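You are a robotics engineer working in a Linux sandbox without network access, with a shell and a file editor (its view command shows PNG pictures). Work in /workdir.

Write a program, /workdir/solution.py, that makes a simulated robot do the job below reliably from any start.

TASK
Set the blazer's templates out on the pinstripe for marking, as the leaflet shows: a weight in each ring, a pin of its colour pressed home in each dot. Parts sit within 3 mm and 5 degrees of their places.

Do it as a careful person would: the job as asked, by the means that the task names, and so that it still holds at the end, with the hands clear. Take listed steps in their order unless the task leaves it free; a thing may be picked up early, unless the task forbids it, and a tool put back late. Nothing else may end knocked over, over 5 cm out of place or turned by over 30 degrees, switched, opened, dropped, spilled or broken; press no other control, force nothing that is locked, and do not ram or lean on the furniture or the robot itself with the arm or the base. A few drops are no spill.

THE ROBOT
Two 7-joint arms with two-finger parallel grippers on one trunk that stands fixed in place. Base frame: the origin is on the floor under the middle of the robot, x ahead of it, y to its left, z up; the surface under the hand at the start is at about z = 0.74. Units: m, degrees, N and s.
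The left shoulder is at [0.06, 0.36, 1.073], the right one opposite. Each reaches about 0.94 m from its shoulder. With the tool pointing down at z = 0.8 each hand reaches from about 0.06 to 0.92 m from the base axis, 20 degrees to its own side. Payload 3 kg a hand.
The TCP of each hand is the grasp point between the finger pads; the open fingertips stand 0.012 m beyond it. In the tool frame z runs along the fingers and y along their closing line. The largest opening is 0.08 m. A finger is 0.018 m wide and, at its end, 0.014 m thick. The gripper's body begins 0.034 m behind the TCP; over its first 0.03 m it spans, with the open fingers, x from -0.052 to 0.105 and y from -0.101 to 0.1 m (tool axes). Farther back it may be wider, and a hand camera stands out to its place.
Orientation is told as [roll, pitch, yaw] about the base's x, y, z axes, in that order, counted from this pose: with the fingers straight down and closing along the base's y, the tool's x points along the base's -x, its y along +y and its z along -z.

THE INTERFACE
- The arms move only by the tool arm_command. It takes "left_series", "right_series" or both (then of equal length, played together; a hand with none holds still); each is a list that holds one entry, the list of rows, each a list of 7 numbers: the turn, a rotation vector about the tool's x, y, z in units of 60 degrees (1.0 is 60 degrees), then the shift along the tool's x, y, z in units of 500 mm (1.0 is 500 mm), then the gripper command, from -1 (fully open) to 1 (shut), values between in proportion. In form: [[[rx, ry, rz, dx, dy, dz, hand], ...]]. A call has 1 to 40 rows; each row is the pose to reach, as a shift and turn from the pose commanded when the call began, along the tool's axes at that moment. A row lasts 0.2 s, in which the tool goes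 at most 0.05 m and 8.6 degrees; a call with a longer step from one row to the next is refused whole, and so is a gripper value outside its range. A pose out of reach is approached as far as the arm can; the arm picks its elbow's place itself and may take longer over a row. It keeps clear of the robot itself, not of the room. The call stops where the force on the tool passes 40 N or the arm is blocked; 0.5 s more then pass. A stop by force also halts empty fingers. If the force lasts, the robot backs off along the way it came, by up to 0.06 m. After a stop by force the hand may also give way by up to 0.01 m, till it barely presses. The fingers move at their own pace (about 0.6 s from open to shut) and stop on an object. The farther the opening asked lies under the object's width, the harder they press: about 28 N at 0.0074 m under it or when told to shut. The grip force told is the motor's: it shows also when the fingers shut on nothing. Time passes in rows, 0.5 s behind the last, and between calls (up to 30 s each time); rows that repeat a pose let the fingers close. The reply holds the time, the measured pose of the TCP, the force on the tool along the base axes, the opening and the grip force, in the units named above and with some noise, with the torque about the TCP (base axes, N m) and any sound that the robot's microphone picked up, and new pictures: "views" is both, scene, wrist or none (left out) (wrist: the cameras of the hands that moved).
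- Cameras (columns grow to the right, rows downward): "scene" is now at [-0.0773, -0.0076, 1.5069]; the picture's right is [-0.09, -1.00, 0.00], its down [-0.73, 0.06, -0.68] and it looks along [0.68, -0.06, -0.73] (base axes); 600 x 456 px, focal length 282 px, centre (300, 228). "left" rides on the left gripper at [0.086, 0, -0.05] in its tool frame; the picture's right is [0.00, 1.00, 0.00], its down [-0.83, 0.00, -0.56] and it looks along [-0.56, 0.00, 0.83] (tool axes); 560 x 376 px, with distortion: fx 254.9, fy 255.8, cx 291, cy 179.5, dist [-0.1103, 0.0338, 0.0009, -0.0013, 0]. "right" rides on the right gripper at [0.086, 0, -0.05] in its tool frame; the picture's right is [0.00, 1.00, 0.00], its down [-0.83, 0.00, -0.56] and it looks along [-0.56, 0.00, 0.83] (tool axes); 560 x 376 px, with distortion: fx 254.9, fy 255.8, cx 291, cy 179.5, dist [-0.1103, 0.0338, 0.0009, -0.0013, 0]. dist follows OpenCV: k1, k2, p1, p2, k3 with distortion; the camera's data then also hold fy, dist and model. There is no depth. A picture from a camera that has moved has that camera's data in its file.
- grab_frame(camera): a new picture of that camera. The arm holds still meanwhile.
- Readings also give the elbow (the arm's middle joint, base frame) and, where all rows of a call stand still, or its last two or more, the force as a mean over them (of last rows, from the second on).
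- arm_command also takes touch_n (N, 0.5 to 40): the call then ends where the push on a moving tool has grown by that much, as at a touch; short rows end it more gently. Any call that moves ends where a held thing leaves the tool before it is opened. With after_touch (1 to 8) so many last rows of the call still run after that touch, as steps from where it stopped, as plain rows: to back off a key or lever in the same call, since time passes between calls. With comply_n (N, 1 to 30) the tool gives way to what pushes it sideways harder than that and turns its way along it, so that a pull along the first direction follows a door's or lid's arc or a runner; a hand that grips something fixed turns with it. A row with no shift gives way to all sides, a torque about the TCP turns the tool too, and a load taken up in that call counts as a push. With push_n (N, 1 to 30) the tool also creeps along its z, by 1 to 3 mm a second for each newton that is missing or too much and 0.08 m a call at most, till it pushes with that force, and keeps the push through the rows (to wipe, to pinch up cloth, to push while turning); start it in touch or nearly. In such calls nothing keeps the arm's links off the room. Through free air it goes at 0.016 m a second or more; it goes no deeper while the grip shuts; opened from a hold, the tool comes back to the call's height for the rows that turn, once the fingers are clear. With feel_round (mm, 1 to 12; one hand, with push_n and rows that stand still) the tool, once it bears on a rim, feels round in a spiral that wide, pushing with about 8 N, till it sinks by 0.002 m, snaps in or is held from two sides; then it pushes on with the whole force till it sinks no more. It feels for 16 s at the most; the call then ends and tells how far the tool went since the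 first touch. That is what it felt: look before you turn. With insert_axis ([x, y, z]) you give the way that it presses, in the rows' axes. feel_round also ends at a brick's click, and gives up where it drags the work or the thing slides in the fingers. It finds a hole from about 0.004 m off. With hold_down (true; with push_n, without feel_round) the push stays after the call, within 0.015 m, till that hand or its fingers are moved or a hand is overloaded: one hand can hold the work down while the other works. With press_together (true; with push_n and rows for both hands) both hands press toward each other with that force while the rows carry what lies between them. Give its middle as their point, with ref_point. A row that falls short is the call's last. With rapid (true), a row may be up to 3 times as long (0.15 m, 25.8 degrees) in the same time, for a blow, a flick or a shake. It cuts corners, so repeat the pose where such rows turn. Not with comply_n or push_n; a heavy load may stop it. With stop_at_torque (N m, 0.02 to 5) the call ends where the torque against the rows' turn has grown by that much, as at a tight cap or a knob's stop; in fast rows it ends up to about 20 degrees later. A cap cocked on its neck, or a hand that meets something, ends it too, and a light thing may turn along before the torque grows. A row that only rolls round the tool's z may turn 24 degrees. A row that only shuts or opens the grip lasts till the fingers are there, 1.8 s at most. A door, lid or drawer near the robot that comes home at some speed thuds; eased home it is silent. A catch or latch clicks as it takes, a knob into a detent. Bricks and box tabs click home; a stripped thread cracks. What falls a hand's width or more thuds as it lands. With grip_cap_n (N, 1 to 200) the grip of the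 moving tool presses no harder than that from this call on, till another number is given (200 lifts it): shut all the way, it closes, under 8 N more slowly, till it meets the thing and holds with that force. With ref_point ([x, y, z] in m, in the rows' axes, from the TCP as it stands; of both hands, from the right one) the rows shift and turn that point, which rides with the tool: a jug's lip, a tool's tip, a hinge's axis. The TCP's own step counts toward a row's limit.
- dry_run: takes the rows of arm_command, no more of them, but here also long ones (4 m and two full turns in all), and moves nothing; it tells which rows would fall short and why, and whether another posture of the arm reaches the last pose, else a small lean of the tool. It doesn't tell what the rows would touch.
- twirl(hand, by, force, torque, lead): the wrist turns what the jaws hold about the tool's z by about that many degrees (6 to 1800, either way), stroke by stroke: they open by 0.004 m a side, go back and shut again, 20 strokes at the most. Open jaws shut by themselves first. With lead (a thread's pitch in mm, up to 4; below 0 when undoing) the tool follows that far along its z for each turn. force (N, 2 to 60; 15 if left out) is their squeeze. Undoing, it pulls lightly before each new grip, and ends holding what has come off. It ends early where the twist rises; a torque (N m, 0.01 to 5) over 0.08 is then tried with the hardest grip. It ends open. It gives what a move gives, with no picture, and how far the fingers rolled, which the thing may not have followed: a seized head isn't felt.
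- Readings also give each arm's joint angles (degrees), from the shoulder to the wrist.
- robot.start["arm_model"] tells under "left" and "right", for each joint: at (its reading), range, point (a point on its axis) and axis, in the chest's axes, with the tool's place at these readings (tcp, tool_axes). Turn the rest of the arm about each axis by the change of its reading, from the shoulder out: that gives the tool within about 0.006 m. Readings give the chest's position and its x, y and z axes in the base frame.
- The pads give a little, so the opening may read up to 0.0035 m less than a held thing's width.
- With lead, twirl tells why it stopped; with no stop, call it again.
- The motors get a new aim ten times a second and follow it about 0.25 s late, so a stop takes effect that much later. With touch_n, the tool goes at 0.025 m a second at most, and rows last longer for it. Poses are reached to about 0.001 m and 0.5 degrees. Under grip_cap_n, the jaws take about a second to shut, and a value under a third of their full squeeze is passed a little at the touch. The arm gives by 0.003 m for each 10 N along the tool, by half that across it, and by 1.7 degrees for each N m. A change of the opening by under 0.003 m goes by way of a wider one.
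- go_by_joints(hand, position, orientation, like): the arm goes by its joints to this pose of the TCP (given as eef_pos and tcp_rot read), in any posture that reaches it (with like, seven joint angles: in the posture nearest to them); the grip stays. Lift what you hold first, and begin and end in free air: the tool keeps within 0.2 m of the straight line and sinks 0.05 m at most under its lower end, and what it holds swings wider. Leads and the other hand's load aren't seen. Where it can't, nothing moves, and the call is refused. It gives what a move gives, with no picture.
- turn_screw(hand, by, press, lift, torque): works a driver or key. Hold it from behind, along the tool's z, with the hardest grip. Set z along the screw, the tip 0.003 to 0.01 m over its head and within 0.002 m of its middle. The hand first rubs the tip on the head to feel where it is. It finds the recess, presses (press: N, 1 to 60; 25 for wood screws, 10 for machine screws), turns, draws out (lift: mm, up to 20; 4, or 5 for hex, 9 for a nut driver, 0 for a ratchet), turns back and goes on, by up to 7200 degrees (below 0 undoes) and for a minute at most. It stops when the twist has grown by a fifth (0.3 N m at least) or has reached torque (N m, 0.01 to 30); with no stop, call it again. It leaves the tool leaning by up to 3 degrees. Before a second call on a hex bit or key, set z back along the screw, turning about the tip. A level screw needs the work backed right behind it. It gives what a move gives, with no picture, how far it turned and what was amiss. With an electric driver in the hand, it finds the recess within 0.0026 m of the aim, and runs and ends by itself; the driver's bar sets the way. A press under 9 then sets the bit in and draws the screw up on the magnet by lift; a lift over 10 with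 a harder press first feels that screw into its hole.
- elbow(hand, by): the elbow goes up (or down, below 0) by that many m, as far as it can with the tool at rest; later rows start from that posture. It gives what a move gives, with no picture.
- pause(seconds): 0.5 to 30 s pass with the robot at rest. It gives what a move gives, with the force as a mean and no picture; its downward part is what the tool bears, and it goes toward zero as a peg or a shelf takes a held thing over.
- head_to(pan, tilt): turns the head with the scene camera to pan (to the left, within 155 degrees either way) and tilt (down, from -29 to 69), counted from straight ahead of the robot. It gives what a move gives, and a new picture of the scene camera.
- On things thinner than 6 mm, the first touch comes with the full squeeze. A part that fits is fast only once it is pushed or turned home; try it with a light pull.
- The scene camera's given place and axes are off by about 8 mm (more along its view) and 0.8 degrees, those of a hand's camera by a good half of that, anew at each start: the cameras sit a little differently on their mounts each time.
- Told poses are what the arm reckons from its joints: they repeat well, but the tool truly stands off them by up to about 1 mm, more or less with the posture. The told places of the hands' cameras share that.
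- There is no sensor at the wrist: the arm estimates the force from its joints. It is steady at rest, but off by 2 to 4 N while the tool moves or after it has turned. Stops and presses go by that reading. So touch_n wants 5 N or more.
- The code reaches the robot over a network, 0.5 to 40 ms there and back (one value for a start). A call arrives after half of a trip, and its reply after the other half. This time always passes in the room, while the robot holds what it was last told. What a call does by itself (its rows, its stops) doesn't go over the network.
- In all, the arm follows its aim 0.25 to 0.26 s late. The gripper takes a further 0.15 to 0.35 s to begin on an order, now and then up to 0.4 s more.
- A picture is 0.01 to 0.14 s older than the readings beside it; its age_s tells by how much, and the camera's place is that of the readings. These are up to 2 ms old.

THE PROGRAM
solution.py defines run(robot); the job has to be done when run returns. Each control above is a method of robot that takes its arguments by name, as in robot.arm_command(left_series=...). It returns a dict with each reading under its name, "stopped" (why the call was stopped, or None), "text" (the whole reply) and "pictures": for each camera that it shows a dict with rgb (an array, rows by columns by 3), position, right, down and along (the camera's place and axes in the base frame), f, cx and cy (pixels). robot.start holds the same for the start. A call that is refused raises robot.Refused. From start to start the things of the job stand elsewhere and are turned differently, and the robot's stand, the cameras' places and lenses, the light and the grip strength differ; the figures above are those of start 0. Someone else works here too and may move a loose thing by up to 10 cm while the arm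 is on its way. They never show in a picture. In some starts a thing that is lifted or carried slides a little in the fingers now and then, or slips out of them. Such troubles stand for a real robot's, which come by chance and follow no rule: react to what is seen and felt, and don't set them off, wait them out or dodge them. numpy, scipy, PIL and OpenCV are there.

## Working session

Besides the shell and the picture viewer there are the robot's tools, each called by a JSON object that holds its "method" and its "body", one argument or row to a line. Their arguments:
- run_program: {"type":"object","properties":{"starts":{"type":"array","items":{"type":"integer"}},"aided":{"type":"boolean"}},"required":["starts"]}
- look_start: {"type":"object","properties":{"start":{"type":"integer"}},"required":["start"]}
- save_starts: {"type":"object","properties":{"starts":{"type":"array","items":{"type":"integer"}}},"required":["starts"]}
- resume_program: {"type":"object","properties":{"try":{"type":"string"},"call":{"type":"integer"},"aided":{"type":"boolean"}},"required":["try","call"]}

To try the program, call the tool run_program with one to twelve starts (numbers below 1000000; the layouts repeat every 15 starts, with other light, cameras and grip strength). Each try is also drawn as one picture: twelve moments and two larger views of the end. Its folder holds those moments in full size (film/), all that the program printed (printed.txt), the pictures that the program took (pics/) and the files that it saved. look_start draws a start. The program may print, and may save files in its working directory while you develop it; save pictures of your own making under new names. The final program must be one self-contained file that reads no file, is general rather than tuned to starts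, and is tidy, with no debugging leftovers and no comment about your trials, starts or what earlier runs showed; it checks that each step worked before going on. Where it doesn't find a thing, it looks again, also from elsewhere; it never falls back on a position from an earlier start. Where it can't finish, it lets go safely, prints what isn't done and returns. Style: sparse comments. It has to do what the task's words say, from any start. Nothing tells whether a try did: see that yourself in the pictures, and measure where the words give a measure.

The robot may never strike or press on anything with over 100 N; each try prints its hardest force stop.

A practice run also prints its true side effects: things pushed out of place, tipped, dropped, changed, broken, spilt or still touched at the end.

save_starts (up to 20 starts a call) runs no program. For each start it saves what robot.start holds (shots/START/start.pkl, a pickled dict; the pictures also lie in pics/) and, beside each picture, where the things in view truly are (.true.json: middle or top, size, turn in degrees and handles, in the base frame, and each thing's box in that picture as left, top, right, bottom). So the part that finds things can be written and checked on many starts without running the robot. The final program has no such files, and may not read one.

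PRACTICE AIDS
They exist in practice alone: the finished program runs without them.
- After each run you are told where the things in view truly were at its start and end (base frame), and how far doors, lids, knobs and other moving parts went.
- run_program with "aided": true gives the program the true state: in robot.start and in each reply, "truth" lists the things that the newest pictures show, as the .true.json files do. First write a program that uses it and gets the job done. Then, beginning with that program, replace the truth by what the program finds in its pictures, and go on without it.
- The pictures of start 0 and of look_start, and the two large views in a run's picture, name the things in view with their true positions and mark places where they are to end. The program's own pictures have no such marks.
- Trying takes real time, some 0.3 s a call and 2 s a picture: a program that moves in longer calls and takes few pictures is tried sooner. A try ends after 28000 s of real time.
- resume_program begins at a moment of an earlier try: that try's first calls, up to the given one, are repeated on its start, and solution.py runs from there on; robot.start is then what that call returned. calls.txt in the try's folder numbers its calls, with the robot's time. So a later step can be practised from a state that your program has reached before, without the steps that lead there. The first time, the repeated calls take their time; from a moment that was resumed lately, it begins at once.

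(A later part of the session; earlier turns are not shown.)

```bash
cd /workdir && cat src/p3.py
```

```text
# ---------------------------------------------------------------- the kit

def outward(polygon):
    """Outward normals of a clockwise polygon's sides."""
    return unit(np.roll(polygon, -1, 0) - polygon)[:, ::-1] * [-1, 1]


def grown(polygon, by):
    after = outward(polygon)
    before = np.roll(after, 1, 0)
    return polygon + by * (before + after) / (1 + (before * after).sum(1))[:, None]


def beyond(polygon, points):
    """About how far the points lie outside a nearly convex polygon."""
    normals = outward(polygon)
    return (points[..., :2] @ normals.T - (polygon * normals).sum(1)).max(-1)


class Pattern:
    """A template as the leaflet lays it: mm from the board's middle, x to the right, y to the back."""

    def __init__(self, outline, knob, ring, dots, colour, holes, rounded=()):
        self.place = np.array(knob) / 1000
        self.outline, self.ring, self.dots, self.holes = (
            np.array(part) / 1000 - self.place for part in (outline, ring, dots, holes))
        self.colour, self.rounded = colour, rounded

    def sides(self, offset, step):
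        """Points and normals along the straight parts of the outline."""
        polygon = grown(self.outline, offset)
        points, normals = [], []
        for i, normal in enumerate(outward(polygon)):
            j = (i + 1) % len(polygon)
            skip = [0.023 + offset if k in self.rounded else 0.005 for k in (i, j)]
            for along in np.arange(skip[0], length(polygon[j] - polygon[i]) - skip[1], step):
                points.append(polygon[i] + unit(polygon[j] - polygon[i]) * along)
                normals.append(normal)
        return np.array(points), np.array(normals)


PATTERNS = {
    'flap': Pattern([(41.6, 86.5), (191.6, 86.5), (191.6, 18.5), (41.6, 18.5)],
                    (108.6, 52.5), (151.6, 49.5), [(70.6, 42.45)], 'blue', [(52.6, 74.5), (182.6, 74.5)], (2, 3)),
    'collar': Pattern([(-187.9, 92.4), (-83.0, 86.4), (21.9, 92.4), (-3.0, 12.4), (-187.9, 24.4)],
                      (-85.0, 54.3), (-37.0, 51.4), [(-134.95, 56.3)], 'red', [(-175.9, 58.4), (-1.0, 60.4)]),
    'lapel': Pattern([(-18.2, -55.7), (166.7, -9.7), (196.8, -35.7), (196.8, -91.7), (-18.2, -91.7)],
                     (99.8, -59.7), (147.8, -51.7), [(23.8, -69.75), (62.75, -65.75)], 'red',
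                     [(-7.2, -75.7), (185.8, -77.7)]),
    'cuff': Pattern([(-190.0, -15.7), (-54.0, -15.7), (-30.0, -39.7), (-30.0, -87.7), (-190.0, -87.7)],
                    (-106.0, -51.7), (-149.0, -47.7), [(-64.05, -47.75)], 'blue', [(-180.0, -73.7), (-40.0, -73.7)]),
}
BOARD_HALF, BOARD_HEIGHT, PEG_HEIGHT = np.array([0.21, 0.11]), 0.018, 0.012
SHEET, KNOB_TOP, KNOB_RADIUS, RING_RADIUS, DOT_RADIUS = 0.003, 0.021, 0.0075, 0.024, 0.0105
SEAM = 0.004  # from a template's edge to its dashed line
HEAD, NEEDLE, PIN_RADIUS = 0.024, 0.014, 0.006
DISC, WEIGHT_TOP, WEIGHT_RADIUS = 0.012, 0.03, 0.021


def drawn_outlines():
    parts = [(pattern.place, *pattern.sides(0.0015, 0.005)) for pattern in PATTERNS.values()]
    return (at_height(np.vstack([place + points for place, points, _ in parts]), 0),
            at_height(np.vstack([normals for _, _, normals in parts]), 0))


def slab(flat, z, low, high):
    """Distance to a prism, given the distance to its plan."""
    upright = np.maximum(low - z, z - high)
    return np.hypot(np.maximum(flat, 0), np.maximum(upright, 0)) + np.minimum(np.maximum(flat, upright), 0)


def post(points, radius, low, high, at=(0, 0)):
    return slab(np.hypot(points[..., 0] - at[0], points[..., 1] - at[1]) - radius, points[..., 2], low, high)


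def block(points, half, low, high, at=(0, 0)):
    flat = slab(abs(points[..., 0] - at[0]) - half[0], points[..., 1] - at[1], -half[1], half[1])
    return slab(flat, points[..., 2], low, high)


def rim(radius, z, count, at=(0, 0)):
    """Points, normals and tangents round a level circle."""
    normals = at_height(circle(count), 0)
    return np.array([normals * radius + [*at, z], normals, np.cross(UP, normals)])


def silhouette(eye, bottom, top, flanks):
    """Points, normals and tangents on a turned body's outline; each section is a height and a radius."""
    parts = []
    for (z, radius), way in ((bottom, -1), (top, 1)):
        ring = rim(radius, z, 28)
        side_shows = ((eye - ring[0]) * ring[1]).sum(1) > 0
        ring = ring[:, side_shows != (way * (eye[2] - z) > 0)]
        ring[1] = unit(ring[1] + way * UP)
        parts.append(ring)
    for z, radius in flanks:
        if length(eye[:2]) > max(0.35 * abs(eye[2] - z), 1.5 * radius):
            graze = np.degrees(np.arccos(radius / length(eye[:2])))
            parts += [rim(radius, z, 1) @ euler(yaw=heading(eye) + side * graze).T for side in (-1, 1)]
    return np.concatenate(parts, 1)


class Thing:
    size, way_out = 0.25, UP

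    def __init__(self, pose):
        self.pose = pose

    @property
    def position(self):
        return self.pose[:3, 3]

    def distance(self, points):
        return self.local_distance(apply(inverse(self.pose), points))

    def shows_in(self, view, obstacles):
        """Whether the thing's colour is where its face should be, as far as that is in sight."""
        colour, points = self.face(view)
        pixels = view.project(points)
        shown = in_sight(points, view.camera[:3, 3], obstacles) & (sample(view.open, pixels) > 0.99)
        return sample(colour.astype(np.float32), pixels)[shown].sum() >= 0.8 * shown.sum()


class Board(Thing):
    def local_distance(self, points):
        folded = np.concatenate([abs(points[..., :2]), points[..., 2:]], -1)
        return np.minimum(block(points, BOARD_HALF, -1, 0),
                          block(folded, (0.009, 0.008), -1, 0.004 - BOARD_HEIGHT, (0.219, 0.08)))


class Peg(Thing):
    size = PEG_HEIGHT

    def local_distance(self, points):
        return post(points, 0.0023, 0, PEG_HEIGHT)


class Rack(Thing):
    size, half, height = 0.11, np.array([0.1, 0.016]), 0.02

    def local_distance(self, points):
        return block(points, self.half, -1, 0)


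class Leaflet(Thing):
    """A card that stands like a tent; its origin is the middle of its front foot."""
    size, half_width, depth = 0.36, 0.21, 0.193

    def local_distance(self, points):
        x, y, z = np.moveaxis(points, -1, 0)
        roof = (abs(y - self.depth / 2) - self.depth / 2) * 0.942 + z * 0.335
        return slab(np.maximum(roof, z - 0.267), x, -self.half_width, self.half_width) - 0.004


class Template(Thing):
    """Its origin is under the knob."""
    size = 0.125
    sliding, in_hand = [0.02, 0.02, 0.0003, 0.004, 0.004, 0.2], [0.005, 0.005, 0.003, 0.05, 0.05, 0.1]

    def __init__(self, name, pose):
        super().__init__(pose)
        self.name, self.pattern = name, PATTERNS[name]
        self.body = at_height(np.vstack([self.pattern.outline, self.pattern.sides(0, 0.01)[0]]), 0)

    def local_distance(self, points):
        return np.minimum(slab(beyond(self.pattern.outline, points), points[..., 2], 0, SHEET),
                          post(points, KNOB_RADIUS, 0, KNOB_TOP))

    def face(self, view):
        return view.card > 0.15, apply(self.pose, at_height(self.pattern.sides(-0.002, 0.005)[0], SHEET))

    def marks(self, view, eye):
        points, normals = self.pattern.sides(0, 0.005)
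        points, normals = at_height(points, SHEET), at_height(normals, 0)
        facing = (unit(eye - points) * normals).sum(1) > 0.15
        sides = np.array([points - SEAM * normals * facing[:, None], normals, np.cross(UP, normals)])
        yield view.yellow, 'edge', 0.03, sides[:, ~facing]
        yield view.dark, 'line', 0.008, sides[:, facing]
        yield view.dark, 'line', 0.02, rim(RING_RADIUS, SHEET, 40, self.pattern.ring)
        for dot in self.pattern.dots:
            yield -view.yellow, 'edge', 0.03, rim(DOT_RADIUS, SHEET, 20, dot)


class Weight(Thing):
    """Its origin is the middle of its underside."""
    name, size = 'weight', 0.04
    sliding, in_hand = [0.02, 0.02, 0, 0, 0, 0], [0.003, 0.003, 0.0005, 0.01, 0.01, 0]
    body = rim(WEIGHT_RADIUS, 0, 16)[0]

    def local_distance(self, points):
        return np.minimum(post(points, WEIGHT_RADIUS, 0, DISC), post(points, KNOB_RADIUS, 0, WEIGHT_TOP))

    def face(self, view):
        return view.black, apply(self.pose, np.vstack([rim(radius, DISC, 16)[0] for radius in (0.012, 0.018)]))

    def marks(self, view, eye):
        yield view.dark, 'edge', 0.05, silhouette(eye, (0.0005, WEIGHT_RADIUS), (DISC - 0.0005, WEIGHT_RADIUS),
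                                                  [(z, WEIGHT_RADIUS) for z in (0.004, 0.008)])


class Pin(Thing):
    """Its origin is where the needle leaves the head; z runs up the head, and x is up while it lies."""
    size, sure = 0.03, False
    in_hand = [0.001, 0.001, 0.001, 0.015, 0.015, 0]
    body = np.vstack([rim(PIN_RADIUS, z, 8)[0] for z in (0, HEAD)] + [-NEEDLE * UP])

    def __init__(self, colour, pose):
        super().__init__(pose)
        self.name = colour

    @property
    def middle(self):
        return apply(self.pose, HEAD / 2 * UP)

    @property
    def standing(self):
        return tilt(self.pose) < 45

    @property
    def way_out(self):
        return self.pose[:3, 2] if self.standing else UP

    @property
    def sliding(self):
        return [0.01, 0.01, 0, 0, 0, 0] if self.standing else [0.0003, 0.02, 0.02, 0.5, 0.02, 0]

    def local_distance(self, points):
        return np.minimum(post(points, PIN_RADIUS, 0, HEAD), post(points, 0.001, -NEEDLE, 0))

    def face(self, view):
        axis = apply(self.pose, np.outer(np.linspace(0.002, HEAD - 0.002, 10), UP))
        return getattr(view, self.name) > 0.1, axis + PIN_RADIUS * unit(view.camera[:3, 3] - axis)

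    def marks(self, view, eye):
        yield getattr(view, self.name), 'edge', 0.04, silhouette(
            eye, (0.0002, 0.0066), (HEAD - 0.0004, 0.0059), [(z, 0.0055) for z in np.linspace(0.006, 0.018, 6)])


# ---------------------------------------------------------------- fitting shapes to pictures

def trace(view, image, points, normals, reach, kind, least, tangents=None, slide=0):
    """Seeks a bright 'line', or an 'edge' that is bright on the inner side, across each point.

    Returns which points are in sight, at which it was found, the pixels found and the search directions.
    """
    pixels = view.project(points)
    across = unit(view.project(points + 1e-4 * normals) - pixels)
    if tangents is not None:
        square = unit(view.project(points + 1e-4 * tangents) - pixels)[:, ::-1] * [1, -1]
        across = square * np.sign((square * across).sum(1))[:, None]
    pixels = pixels + slide
    steps = np.arange(-reach - 4, reach + 4.01, 0.5)
    spots = pixels[:, None] + across[:, None] * steps[:, None]
    order, sigma = (2, 2.6) if kind == 'line' else (1, 1.6)
    response = -ndimage.gaussian_filter1d(sample(image, spots), sigma, order=order, mode='nearest') * sigma ** order
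    free = ndimage.minimum_filter1d(sample(view.open, spots), 7) > 0.99
    response *= free
    best = (response * (1 - 0.35 * (steps / reach) ** 2))[:, 8:-8].argmax(1) + 8
    before, peak, after = (response[np.arange(len(best)), best + k] for k in (-1, 0, 1))
    fraction = (before - after) / (2 * np.minimum(before - 2 * peak + after, -1e-9))
    in_sight = free[:, len(steps) // 2]
    found = in_sight & (peak > least) & (abs(fraction) < 1.5)
    return in_sight, found, pixels + across * (steps[best] + 0.5 * np.clip(fraction, -2, 2))[:, None], across


def minimise(misses, guess, spread, scale, rounds=3):
    """Robust least squares on pixel misses, with a prior that the unknowns lie within spread of zero."""
    free = np.nonzero(spread)[0]
    guess = np.array(guess, float)
    for _ in range(rounds):
        now = misses(guess)
        slopes = np.array([(misses(guess + 1e-6 * step) - now) / 1e-6 for step in np.eye(len(guess))[free]])
        weighted = slopes / (scale ** 2 + now ** 2)
        prior = 1 / np.asarray(spread)[free] ** 2
        guess[free] -= np.linalg.solve(weighted @ slopes.T + np.diag(prior), weighted @ now + prior * guess[free])
    return guess


def varied(pose, change):
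    return pose @ frame(change[:3], turn(change[3:6]))


def best_slide(image, pixels, search):
    """The shift that lays the pixels on the brightest part of the image."""
    ticks = np.arange(-search, search + 1, 2)
    slides = grid(ticks, ticks).reshape(-1, 2)
    return slides[sample(image, pixels + slides[:, None]).sum(1).argmax()]


def match(image, ground, points, weights, yaws):
    """The best score and level pose for weighted points laid on a plan; ground holds the plan's places."""
    cell = ground[1, 0, 0] - ground[0, 0, 0]
    best = (0.0, None)
    for yaw in yaws:
        cells = np.round(points[:, :2] @ euler(yaw=yaw)[:2, :2].T / cell).astype(int)
        half = abs(cells).max(0)
        kernel = np.zeros(2 * half + 1, np.float32)
        np.add.at(kernel, tuple((cells + half).T), weights / len(points))
        score = cv2.filter2D(image.astype(np.float32), -1, kernel, borderType=cv2.BORDER_CONSTANT)
        if score.max() > best[0]:
            best = (score.max(), frame(ground.reshape(-1, 3)[score.argmax()], euler(yaw=yaw)))
    return best


def plan_of(middle, half, cell):
    return at_height(grid(*(np.arange(-h, h, cell) for h in half)), 0) + middle


def find_board(view):
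    """The board's rough pose from its drawn outlines, or None."""
    ground = plan_of([0.62, 0, ROUGH_TABLE + BOARD_HEIGHT], (0.38, 0.6), 0.002)
    lines = blur(sample(view.lines, view.project(ground)), 1.2)
    score, pose = match(lines - blur(lines, 5), ground, drawn_outlines()[0], 1, np.arange(0, 360, 2))
    dbg('board', score)  #DBG
    return pose if score > 0.002 else None


def calibrate(arm, views, board):
    """Fits the camera's mount and the board's pose to the drawn outlines; gives the pose and the share that fits."""
    points, normals = drawn_outlines()
    mount, change = arm.mount, np.zeros(12)
    spread = [0.02, 0.02, 0.01, 0, 0, 0.05] + [0.005, 0.005, 0.008] + [0.008] * 3
    for search, reach in ((30, 5), (8, 5), (0, 4), (0, 2), (0, 2)):
        pose, traces = varied(board, change), []
        placed, across = apply(pose, points), normals @ pose[:3, :3].T
        for view in views:
            slide = best_slide(blur(view.lines, 2), view.project(placed), search)
            traces.append(trace(view, view.ink, placed, across, reach, 'line', 0.012, np.cross(UP, across), slide))

        def misses(guess):
            placed, camera = apply(varied(board, guess), points), varied(mount, guess[6:])
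            return np.concatenate([((view.project(placed[ok], view.tool @ camera) - pixels[ok]) * way[ok]).sum(1)
                                   for view, (_, ok, pixels, way) in zip(views, traces)])

        change = minimise(misses, change, spread, reach / 4)
        arm.mount = varied(mount, change[6:])
    share = (abs(misses(change)) < 1).sum() / max(sum(t[0].sum() for t in traces), 150)
    dbg('cal', arm.name, change[6:9] * 1e3, np.degrees(change[9:]), varied(board, change)[:3, 3] * 1e3, 'share %.2f res %.2f' % (share, 1.48 * np.median(abs(misses(change)))))  #DBG
    return varied(board, change), share


def in_sight(points, eye, obstacles):
    """Whether nothing stands between each point and the eye."""
    rays = points[:, None] + unit(eye - points)[:, None] * np.array([4, 8, 13, 19, 26, 36, 50, 75, 110])[:, None] / 1000
    clear = np.ones(len(points), bool)
    for obstacle in obstacles:
        if (length(points - obstacle.position) < obstacle.size + 0.06).any():
            clear &= obstacle.distance(rays).min(1) > 0.0007
    return clear


def fit(thing, views, obstacles=(), spread=None, reaches=(5, 3, 2)):
    """Moves the thing's pose onto its marks in the pictures; gives the share of them that fit."""
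    start, change = thing.pose, np.zeros(6)
    obstacles = [other for other in obstacles if other is not thing] + [thing] * isinstance(thing, Template)
    for reach in reaches:
        traces, shown, most = [], 0, 0
        for view in views:
            eye = view.camera[:3, 3]
            for image, kind, least, (local, normals, tangents) in thing.marks(view, apply(inverse(thing.pose), eye)):
                points, axes = apply(thing.pose, local), thing.pose[:3, :3]
                seen, found, pixels, way = trace(view, image, points, normals @ axes.T, reach, kind, least,
                                                 tangents @ axes.T)
                clear = in_sight(points, eye, obstacles)
                shown, most = shown + (seen & clear).sum(), max(most, len(local))
                traces.append((view, local[found & clear], pixels[found & clear], way[found & clear]))
        if sum(len(local) for _, local, _, _ in traces) < 6:
            return 0.0

        def misses(guess):
            pose = varied(start, guess)
            return np.concatenate([((view.project(apply(pose, local)) - pixels) * way).sum(1)
                                   for view, local, pixels, way in traces])

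        change = minimise(misses, change, spread or thing.sliding, reach / 3)
        thing.pose = varied(start, change)
    thing.traces, thing.res = traces, misses(change)  #DBG
    return (abs(misses(change)) < 1.2).sum() / max(shown, 0.45 * most)
```

```bash
cd /workdir && cat src/p4.py
```

```text
# ---------------------------------------------------------------- finding things

def blobs(view, mask, radius, z):
    """The middles of patches about as thick as a round thing of that radius at that height."""
    depth = cv2.distanceTransform(ndimage.binary_fill_holes(mask).astype(np.uint8), cv2.DIST_L2, 5)
    labels, count = ndimage.label(depth > 1.5)
    for label, box in enumerate(ndimage.find_objects(labels, count), 1):
        patch = depth[box] * (labels[box] == label)
        corner = np.array([box[1].start, box[0].start])
        spot = view.on_level(corner + np.unravel_index(patch.argmax(), patch.shape)[::-1], z)
        expected = radius * view.focal[0] / max(apply(inverse(view.camera), spot)[2], 0.01)
        if 0.5 * expected < patch.max() < 2.2 * expected:
            cores, number = ndimage.label(patch > 0.55 * patch.max())
            for middle in ndimage.center_of_mass(patch, cores, range(1, number + 1)):
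                yield corner + middle[::-1]


def lying(middle, direction):
    """The pose of a pin whose head has that middle and whose needle points that way."""
    axes = euler(yaw=direction) @ euler(pitch=-90)
    return frame(middle - axes[:, 2] * HEAD / 2, axes)


def end_over_end(pose):
    return pose @ frame(HEAD * UP, euler(roll=180))


def needle_contrast(pose, views, obstacles):
    """How plainly a thin line shows where a pin in this pose has its needle."""
    points = apply(pose, np.outer(np.linspace(-0.003, -0.011, 9), UP))
    total = 0.0
    for view in views:
        pixels = view.project(points)
        across = unit(pixels[-1] - pixels[0])[::-1] * [1, -1]
        clear = in_sight(points, view.camera[:3, 3], [Pin('', pose), *obstacles]) & (sample(view.open, pixels) > 0.99)
        if clear.sum() < 3:
            continue
        scale = view.focal[0] * 0.001 / length(points[0] - view.camera[:3, 3])
        spots = pixels[clear, None] + across * np.arange(-7, 8)[:, None] * (1.6 + scale) / 4
        red, green = (np.log(np.maximum(sample(plane, spots), 1)) for plane in view.rgb[:2])
        for profile in (red, -red / 2, 3 * (red - green)):
            ridge = profile[:, 4:-4] - np.maximum(profile[:, :-8], profile[:, 8:])
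            total += scale * np.clip(np.median(ridge, 0).max(), 0, 0.25)
    return total


class Scene:
    """What is known to stand on the table."""

    def __init__(self, board):
        self.board = Board(board)
        self.table = board[2, 3] - BOARD_HEIGHT
        self.fixtures = [self.board] + [Peg(board @ frame([*(pattern.place + hole), 0]))
                                        for pattern in PATTERNS.values() for hole in pattern.holes]
        self.low, self.high = board[:2, 3] - [0.35, 0.52], board[:2, 3] + [0.3, 0.7]
        self.things = []

    def obstacles(self, *but):
        return self.fixtures + [thing for thing in self.things if thing not in but]

    def named(self, *names):
        return [thing for thing in self.things if thing.name in names]

    def place_of(self, name):
        return self.board.pose @ frame([*PATTERNS[name].place, 0])

    def room(self, points, but=(), limit=0.03):
        """Distance from each point to the walls and to what stands on the table, up to a limit."""
        room = np.minimum(np.minimum(points[..., 1] - self.low[1], self.high[0] - points[..., 0]), limit)
        low, high = points.reshape(-1, 3).min(0), points.reshape(-1, 3).max(0)
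        for obstacle in self.obstacles(*but):
            if length(obstacle.position - np.clip(obstacle.position, low, high)) < obstacle.size + limit:
                room = np.minimum(room, obstacle.distance(points))
        return room

    def level_at(self, point, but=()):
        """The height of what a thing would rest on there."""
        on_board = (abs(apply(inverse(self.board.pose), point)[:2]) < BOARD_HALF).all()
        sheets = [sheet.position[2] + SHEET for sheet in self.named(*PATTERNS)
                  if sheet not in but and beyond(sheet.pattern.outline, apply(inverse(sheet.pose), point)) < 0]
        return max([self.table + BOARD_HEIGHT * on_board] + sheets)

    def is_open_ground(self, point):
        return (self.low < point[:2]).all() and (point[:2] < self.high).all() and all(
            fixture.distance(point) > -0.002 for fixture in self.fixtures if isinstance(fixture, Leaflet))

    def best_views(self, views, point, count):
        def worth(view):
            ray = view.camera[:3, 3] - point
            around = view.project(point + rim(0.015, 0, 8)[0])
            return sample(view.open, around).mean() ** 3 * unit(ray)[2] ** 2 / length(ray)

        ranked = sorted(((worth(view), i) for i, view in enumerate(views)), reverse=True)
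        return [views[i] for value, i in ranked[:count] if value > max(0.5, 0.25 * ranked[0][0])]

    def find_furniture(self, views):
        ground = plan_of(at_height(self.board.position, self.table), (0.55, 0.85), 0.003)
        seen, bare, white = np.zeros((3, *ground.shape[:2]), bool)
        for view in views:
            pixels, (red, green, blue) = view.project(ground), view.rgb
            steep = unit(view.camera[:3, 3] - ground)[..., 2] > 0.5
            seen |= steep & (sample(view.open, pixels) > 0.5)
            bare |= ndimage.binary_opening(steep & (sample(view.table, pixels) > 0.5))
            pale = (abs(red / green - 1) < 0.12) * (blue > 0.9 * green) * view.open
            white |= steep & (sample(pale, pixels) > 0.5)
        labels = ndimage.label(ndimage.binary_opening(bare, iterations=3))[0]
        top = ground[(np.bincount(labels.ravel()) > 1500)[labels] & (labels > 0)][:, :2]
        if len(top):
            self.low, self.high = top.min(0), top.max(0)
        beside_board = block(apply(inverse(self.board.pose), ground), BOARD_HALF + 0.02, -1, 1) > 0
        paper = np.where(white & ~bare, 1.0, -1.0) * seen * beside_board * (ground[..., 0] < self.high[0] - 0.05)
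        points = grid(np.arange(-0.2235, 0.225, 0.003), np.arange(-0.0135, 0.024, 0.003)).reshape(-1, 2)
        inside = np.where((abs(points[:, 0]) < Leaflet.half_width) & (points[:, 1] > 0), 1, -1)
        for _ in range(2):
            score, pose = match(paper, ground, points, inside, np.arange(-110, -69, 1.0))
            dbg('leaflet', score, pose is not None and (pose[:3, 3] * 1e3, heading(pose[:3, 0])))  #DBG
            if score > 0.45:
                self.fixtures.append(Leaflet(pose))
                paper *= self.fixtures[-1].distance(ground) > 0.03
        self.find_rack(views)

    def find_rack(self, views):
        def mosaic(images, ground):
            pixels = [view.project(ground) for view in views]
            cover = sum(sample(view.open, where) for view, where in zip(views, pixels))
            return sum(sample(image, where) for image, where in zip(images, pixels)) / np.maximum(cover, 1)

        wood = [(view.card > 0.12) * view.open for view in views]
        ground = plan_of(at_height(self.board.position + [0.17, 0, 0], self.table + Rack.height), (0.06, 0.4), 0.002)
        points = plan_of(0, Rack.half + 0.008, 0.002).reshape(-1, 3)
        inside = np.where(block(points, Rack.half, -1, 1) < 0, 1, -1)
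        score, pose = match(mosaic(wood, ground), ground, points, inside, np.arange(-110, -69, 2))
        dbg('rack', score)  #DBG
        if score > 0.25:
            holes = [np.clip(view.dark - blur(view.dark, 2.5), 0, 0.3) * cv2.erode(blur(mask, 2), np.ones((5, 5)))
                     for view, mask in zip(views, wood)]
            ground = plan_of(pose[:3, 3], (0.04, 0.09), 0.0005)
            spots = mosaic(holes, ground) * (Rack(pose).distance(ground - 0.02 * UP) < -0.009)
            finer = match(spots, ground, np.outer(np.arange(-2, 3), [0.04, 0]), 1,
                          heading(pose[:3, 0]) + np.arange(-2, 2.1, 0.5))[1]
            self.fixtures.append(Rack(pose if finer is None else finer))

    def find_templates(self, views):
        """Each template is sought by turning it about a coloured dot."""
        guesses = []
        for view, colour in product(views, ('red', 'blue')):
            card = ((view.card > 0.18) - 0.5) * view.open
            for pixel in blobs(view, getattr(view, colour) * view.open > 0.2, DOT_RADIUS, self.table):
                dot = view.on_level(pixel, self.board.position[2] + SHEET)
                dot = view.on_level(pixel, self.level_at(dot, self.things) + SHEET)
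                if not self.is_open_ground(dot) or sample(card, view.project(dot + rim(0.016, 0, 12)[0])).mean() < 0.2:
                    continue
                for name, pattern in PATTERNS.items():
                    for anchor in pattern.dots if pattern.colour == colour and not self.named(name) else ():
                        poses = np.array([frame(dot, euler(yaw=yaw)) @ frame([*-anchor, -SHEET])
                                          for yaw in range(0, 360, 2)])
                        inner, outer = (sample(card, view.project(apply_each(
                            poses, at_height(pattern.sides(offset, 0.008)[0], SHEET)))).mean(1)
                            for offset in (-0.003, 0.003))
                        guesses.append(((inner - outer).max(), name, poses[(inner - outer).argmax()]))
        for score, name, pose in sorted(guesses, key=lambda guess: -guess[0]):
            taken = any(length(other.position - pose[:3, 3]) < 0.04 for other in self.named(*PATTERNS))
            if score > 0.45 and not taken and not self.named(name):
                template = Template(name, pose)
                share = fit(template, self.best_views(views, template.position, 3), self.obstacles())
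                template.share = (score, share)  #DBG
                if share > 0.58:
                    self.things.append(template)

    def find_weights(self, views):
        for view in views:
            mask = cv2.morphologyEx(view.black, cv2.MORPH_OPEN, np.ones((7, 7))) > 0
            for pixel in blobs(view, mask, WEIGHT_RADIUS, self.table + DISC):
                spot = view.on_level(pixel, self.board.position[2] + DISC)
                spot = view.on_level(pixel, self.level_at(spot) + 0.008) - 0.008 * UP
                known = any(length((other.position - spot)[:2]) < 0.03 for other in self.named('weight'))
                if known or not self.is_open_ground(spot) or unit(view.camera[:3, 3] - spot)[2] < 0.6:
                    continue
                weight, best = Weight(frame(spot)), self.best_views(views, spot, 3)
                share = fit(weight, best, self.obstacles(), reaches=(8, 4, 2))
                face = weight.position + np.vstack([rim(radius, DISC, 12)[0] for radius in (0.006, 0.012, 0.017)])
                black = sum(sample(seen.black, seen.project(face)).sum() for seen in best)
                shown = sum(sample(seen.open, seen.project(face)).sum() for seen in best)
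                weight.share = (share, black / max(shown, 1))  #DBG
                if share > 0.6 and black > 0.75 * shown:
                    self.things.append(weight)

    def find_pins(self, views):
        for colour in ('red', 'blue'):
            masks = {view: ((getattr(view, colour) > 0.2) - 0.5) * view.open for view in views}
            for view, sheet in product(views, self.named(*PATTERNS)):
                for dot in sheet.pattern.dots:
                    view.paint(masks[view], apply(sheet.pose, rim(DOT_RADIUS + 0.001, SHEET, 16, dot)[0]), 0, 1)
            for view in views:
                for pixel in blobs(view, masks[view] > 0, PIN_RADIUS, self.table + 0.015):
                    ray = np.array([view.on_level(pixel, self.table + z) for z in np.arange(0.006, 0.05, 0.003)])
                    known = any(other.distance(ray).min() < 0.002 for other in self.named(colour))
                    if not known and self.is_open_ground(ray[0]) and unit(ray[1] - ray[0])[2] > 0.55:
                        self.find_pin_on(ray, colour, {seen: masks[seen] for seen in self.best_views(views, ray[4], 5)})

    def find_pin_on(self, ray, colour, masks):
        """Tries lying and standing pins along a line of sight."""
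        inner = np.vstack([rim(0.003, z, 4)[0] for z in np.linspace(0.002, HEAD - 0.002, 6)])
        above = [(point, point[2] - self.level_at(point)) for point in ray]
        families = ([lying(point + (PIN_RADIUS - height) * UP, direction) @ frame(along * UP)
                     for point, height in above if abs(height - PIN_RADIUS) < 0.002
                     for direction in range(0, 180, 12) for along in (-0.006, -0.003, 0, 0.003, 0.006)],
                    [frame(point - along * UP) for point, height in above for along in (0.006, 0.012, 0.018)
                     if height - along > -0.004 and self.room(point - along * UP, self.things) < NEEDLE])
        found = []
        for poses in families:
            if poses and masks:
                points = apply_each(np.array(poses), inner)
                scores = sum(sample(blur(mask, 1.5), view.project(points)).mean(1) for view, mask in masks.items())
                pin = Pin(colour, poses[scores.argmax()])
                found.append((self.refit(pin, list(masks)), pin))
        share, pin = max(found, key=lambda entry: entry[0], default=(0, None))
        if share > 0.55 and all(length(other.middle - pin.middle) > 0.009 for other in self.named(colour)):
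            pin.share = [f[0] for f in found]  #DBG
            self.things.append(pin)
            self.find_needle(pin, list(masks))

    def find_needle(self, pin, views):
        """Turns a lying pin so that its needle is where one shows; gives how sure that is."""
        if pin.standing:
            return 1.0
        this, other = (needle_contrast(pose, views, self.obstacles(pin)) for pose in (pin.pose, end_over_end(pin.pose)))
        pin.needle = (this, other)  #DBG
        if other > this:
            pin.pose = end_over_end(pin.pose)
        return abs(this - other)

    def refit(self, thing, views):
        free = [0.01, 0.01, 0.005, 0.15, 0.15, 0] if isinstance(thing, Pin) and thing.standing else None
        return fit(thing, views, self.obstacles(), free, (7, 4, 2, 2))

    def find_things(self, views):
        """Adds the things that are not known yet."""
        self.find_templates(views)
        self.find_weights(views)
        self.find_pins(views)
```

```bash
cd /workdir && cat src/p5.py
```

```text
# ---------------------------------------------------------------- grasps

def shell(low, high, step):
    """Points on the sides and the leading face of a box."""
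    points = grid(*(np.linspace(a, b, int(np.ceil((b - a) / step)) + 1) for a, b in zip(low, high))).reshape(-1, 3)
    return points[np.isclose(points, high).any(1) | np.isclose(points, low)[:, :2].any(1)]


def shut_fingers():
    points = []
    for finger in finger_sections(1e-6):
        for level in (0, 0.2, 0.4, 0.6, 0.8, 1, 1.33, 1.67, 2, 3):
            corners = finger[int(level)] + (finger[min(int(level) + 1, 3)] - finger[int(level)]) * (level % 1)
            for part in np.arange(0, 1, 0.2 if level < 0.5 else 0.5):
                points.append(corners + (np.roll(corners, 1, 0) - corners) * part)
        points.append(0.4 * finger[0] + 0.6 * finger[0].mean(0))
    return np.vstack(points)


SHUT_FINGERS = shut_fingers()
HAND = np.vstack([shell((-0.022, -0.102, -0.05), (0.022, 0.102, -0.034), 0.018),
                  shell((-0.032, -0.103, -0.105), (0.032, 0.103, -0.07), 0.035),
                  shell((-0.052, -0.016, -0.084), (-0.02, 0.016, -0.046), 0.02),
                  shell((0.05, -0.017, -0.072), (0.106, 0.017, -0.032), 0.02)]
                 + [rim(0.048, z, 10)[0] for z in (-0.11, -0.15, -0.2)])
PAD_HALF, OPEN, HOVER = 0.009, 0.08, 0.02
PITCHES = (10, -10, 20, -18, -26, 30, 40, 48)


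def finger_points(width):
    return SHUT_FINGERS + np.sign(SHUT_FINGERS) * [0, 0.5, 0] * np.asarray(width)[..., None, None]


@dataclass
class Grasp:
    arm: Arm
    pose: np.ndarray
    width: float
    cost: float
    ready: bool = True  # whether the thing can go on to its place as this grasp holds it
    force: float = 200


def drop_of_fingers(axes, width):
    """How far the lowest corner of the fingers lies under the TCP."""
    return abs(axes[2]) @ [PAD_HALF, width / 2 + 0.014, FINGERTIP]


def knob_grasps(thing):
    foot = apply(thing.pose, (DISC if isinstance(thing, Weight) else SHEET) * UP)
    for yaw, pitch, width, lift in product(range(-180, 180, 10), (0, *PITCHES), (0.04, 0.026), (0.003, 0.0105)):
        axes = tool_axes(yaw, pitch)
        position = foot + (lift + drop_of_fingers(axes, width)) * UP - 0.004 * at_height(axes[:, 2], 0)
        yield frame(position, axes), width, abs(pitch) / 6 + (width < 0.03) + 5 * (lift > 0.005)


def standing_grasps(pin):
    for yaw, width, stand_off in product(range(-180, 180, 10), (0.028, 0.02), (0.021, 0.025)):
        axes = turn(swing(UP, pin.pose[:3, 2])) @ tool_axes(yaw)
        yield frame(apply(pin.pose, stand_off * UP), axes), width, (width < 0.025) + 2 * (stand_off > 0.022)


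def lying_grasps(pin):
    """Across the head or from end to end. Only a square hold by the head's foot leaves room for the other hand."""
    ground = pin.middle[2] - PIN_RADIUS
    along = np.linspace(0, HEAD, 9)
    head = np.vstack([rim(PIN_RADIUS, z, 4)[0][1::2] for z in along])
    outline = apply(pin.pose, np.vstack([head, np.outer(np.linspace(0, -NEEDLE, 5), UP)]))
    leans = [(0, 0)] + list(product(PITCHES, (0, 5, -5)))
    for skew, (pitch, roll) in product(range(-180, 180, 6), leans):
        axes = tool_axes(heading(pin.pose[:3, 2]) + skew, pitch, roll)
        off_square = abs(wrap(2 * skew)) / 2
        endwise = off_square > 55
        local = (outline - pin.middle) @ axes
        rims = local[:len(head)].reshape(-1, 2, 3)
        if endwise:
            contacts = np.array([[local[-1], rims[-1, abs(rims[-1, :, 1] - local[-1, 1]).argmax()]]])
            shifts = contacts[0, :, 0].mean() + np.array([0, 0.002, -0.002, 0.004, -0.004, 0.006, -0.006])
            base = 1.5 + ((90 - off_square) / 13) ** 2
        else:
            contacts = rims[1:-1]
            shifts = [(pin.position - pin.middle) @ axes[:, 0], 0, 0.004, -0.004, 0.008, -0.008]
            base = min((off_square / 17) ** 2, 5)
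        for (i, shift), gap, lift in product(enumerate(shifts), (0.006, 0.0025), (0.0013, 0.004)):
            between = local[abs(local[:, 0] - shift) < PAD_HALF + 0.002, 1]
            width = np.ptp(between) + 2 * gap
            tcp = np.array([shift, (between.min() + between.max()) / 2, 0])
            tcp[2] = (ground + lift + drop_of_fingers(axes, width) - pin.middle[2] - axes[2] @ tcp) / axes[2, 2]
            on_pads = contacts - tcp
            margin = np.minimum(PAD_HALF - abs(on_pads[..., 0]), FINGERTIP - on_pads[..., 2]).min(1).max()
            ready = i == 0 and abs(skew) <= 6 and pitch == 0 and lift < 0.002
            if margin > 0.001:
                cost = base + abs(pitch) / 15 + abs(roll) / 5 + 1.2 * (gap < 0.003) + 8 * ramp(-margin, -0.0045, 0) ** 2
                cost += 0 if ready or endwise else abs(shift) / 0.008
                yield frame(pin.middle + axes @ tcp, axes), width, cost, ready, 10


# ---------------------------------------------------------------- moving about

class Mover:
    """Plans and runs moves that keep clear of the scene and of the other arm."""

    def __init__(self, arms, scene):
        self.arms, self.scene = arms, scene

    def other(self, arm):
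        return self.arms[arm is self.arms[0]]

    def room(self, poses, width, load=None, but=()):
        """The clearance of the hand, and of the points it carries, at each pose."""
        poses = np.array(poses)
        body = apply_each(poses, HAND)
        room = np.minimum(self.scene.room(body, but), body[..., 2] - self.scene.table).min(1) - 0.004
        for points in [finger_points(width)] + [load] * (load is not None):
            room = np.minimum(room, self.scene.room(apply_each(poses, points), but).min(1))
        return room

    def follow(self, arm, joints, poses, apart=0.0):
        """The posture after a path, or None if it is out of reach or a link comes too near to something."""
        postures = arm.chain.follow(joints, poses)
        if postures is None:
            return None
        balls = np.array([arm.chain.balls(posture) for posture in [joints] + postures])
        rooms = [self.scene.room(balls[:, :LINK_BALLS], self.scene.things, 0.1).min(1) - LINK_RADIUS]
        if apart:
            other = self.other(arm)
            rooms.append(length(balls[:, :, None] - other.chain.balls(other.joints)).min((1, 2)) - apart)
        return postures[-1] if all(room.min() >= min(0, room[0] - 0.002) for room in rooms) else None

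    def route(self, arm, start, joints, goal, width, load=None, but=(), apart=0.0):
        """Poses that lead to the goal, and the posture there; or None."""
        if not arm.chain.may_reach(goal):
            return None
        needed = min(0.012, self.room([start, goal], width, load, but).min() - 0.001)
        hopeless = {False: 0, True: 0}
        for detour, height, long_way in product((0, 1, 2), (0.08, 0.115, 0.2), (False, True)):
            if hopeless[long_way] > 2 * detour + 1:
                continue
            z = max(self.scene.table + height, min(start[2, 3], goal[2, 3]))
            stops = [shifted(pose, max(z - pose[2, 3], 0) * UP) for pose in (start, goal)]
            if detour:
                front = [shifted(pose, [min(self.scene.board.position[0] + 0.06 - pose[0, 3], 0), 0, 0])
                         for pose in stops]
                turning = [frame(at_height(self.scene.board.position + [-0.08, arm.side * 0.1, 0], z + 0.04),
                                 pose[:3, :3]) for pose in stops]
                stops = [stops[0], front[0], *turning * (detour - 1), front[1], stops[1]]
            stops = [start, *stops, goal]
            poses = [pose for i, (a, b) in enumerate(zip(stops, stops[1:])) if not np.allclose(a, b, atol=1e-5)
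                     for pose in segment(a, b, 0.035, long_way and i == len(stops) // 2 - 1)] or [goal]
            between = [(a + b) / 2 for a, b in zip([start] + poses, poses)]
            if self.room(poses + between, width, load, but).min() >= needed:
                posture = self.follow(arm, joints, poses, apart)
                if posture is not None:
                    return poses, posture
                hopeless[long_way] += 1
        return None

    def way_to(self, arm, goal, width=None, apart=0.0):
        return self.route(arm, arm.aim, arm.joints, goal, width or max(arm.width, arm.opening), arm.load, apart=apart)

    def go(self, arm, goal, width=None):
        way = self.way_to(arm, goal, width, ARMS_APART)
        if way is None:
            arm.raise_elbow()
            way = self.way_to(arm, goal, width, ARMS_APART)
        if way is None:
            raise Setback(f'the {arm.name} arm finds no clear way')
        if width:
            arm.width = width
        trouble = arm.play(way[0])
        if trouble:
            raise Setback(f'the {arm.name} arm was stopped: {trouble}')

    def free_for(self, arm, pose):
        """Whether the links stay clear on a straight line to the pose; the elbow is raised if they would not."""
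        if self.follow(arm, arm.joints, segment(arm.aim, pose)) is None:
            arm.raise_elbow()
        return self.follow(arm, arm.joints, segment(arm.aim, pose)) is not None

    def park(self, arm):
        if not np.allclose(arm.aim, arm.home, atol=0.01):
            self.go(arm, arm.home)
        if not arm.held:
            arm.regain_posture()

    def take_turn(self, arm):
        self.park(self.other(arm))

    def viewpoints(self, arm, thing):
        """Hand poses that show the thing, each with its worth and the direction from the thing."""
        points = apply(thing.pose, thing.body)
        points = at_height(points, 0) + np.maximum(points[:, 2:], points[:, 2].mean() + 0.003) * UP
        middle, obstacles = points.mean(0), self.scene.obstacles(thing)
        distances = (0.19, 0.25, 0.32) if isinstance(thing, Template) else (0.15, 0.19, 0.25, 0.32)
        for yaw, pitch, distance in product(range(-180, 180, 30), (40, 25, 10, -5), distances):
            axes = tool_axes(yaw, pitch)
            direction = -axes @ arm.mount[:3, :3] @ unit(np.array([0, -0.1, 1]))
            eye = middle + distance * direction
            pose = frame(eye - axes @ arm.mount[:3, 3], axes)
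            if arm.chain.may_reach(pose):
                oblique = isinstance(thing, Pin) and thing.standing
                slope = -abs(direction[2] - 0.8) if oblique else direction[2]
                turning = length(turn_of(arm.aim[:3, :3].T @ axes))
                worth = 3 * in_sight(points, eye, obstacles).mean() + 3 * slope - 7 * distance - 0.25 * turning
                yield worth, direction, pose

    def look_at(self, arm, thing, count):
        """Pictures of the thing from well apart."""
        self.take_turn(arm)
        options = sorted(self.viewpoints(arm, thing), key=lambda option: -option[0])
        views, used = [], []
        for _, direction, pose in options:
            if len(views) < count and all(direction @ other < 0.88 for other in used):
                if self.room([pose], OPEN)[0] > 0.015 and self.way_to(arm, pose, OPEN, ARMS_APART):
                    self.go(arm, pose, OPEN)
                    views.append(arm.look())
                    used.append(direction)
        if not views:
            raise Setback('there is no place to look from')
        return views

    def best_first(self, grasps, thing):
        """The grasps that have room, the most promising first."""
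        grasps, waiting = sorted(grasps, key=lambda grasp: grasp.cost), []
        for first in range(0, len(grasps), 60):
            batch, rest = grasps[first:first + 60], grasps[first + 60:]
            poses, widths = [grasp.pose for grasp in batch], [grasp.width for grasp in batch]
            for grasp, room in zip(batch, self.room(poses, widths, but=[thing])):
                if room > 0:
                    grasp.cost += 7 * ramp(-room, -0.004, 0) ** 2 + ramp(-room, -0.015, 0)
                    grasp.room = room  #DBG
                    waiting.append(grasp)
            waiting.sort(key=lambda grasp: -grasp.cost)
            while waiting and (not rest or waiting[-1].cost <= rest[0].cost):
                yield waiting.pop()
```

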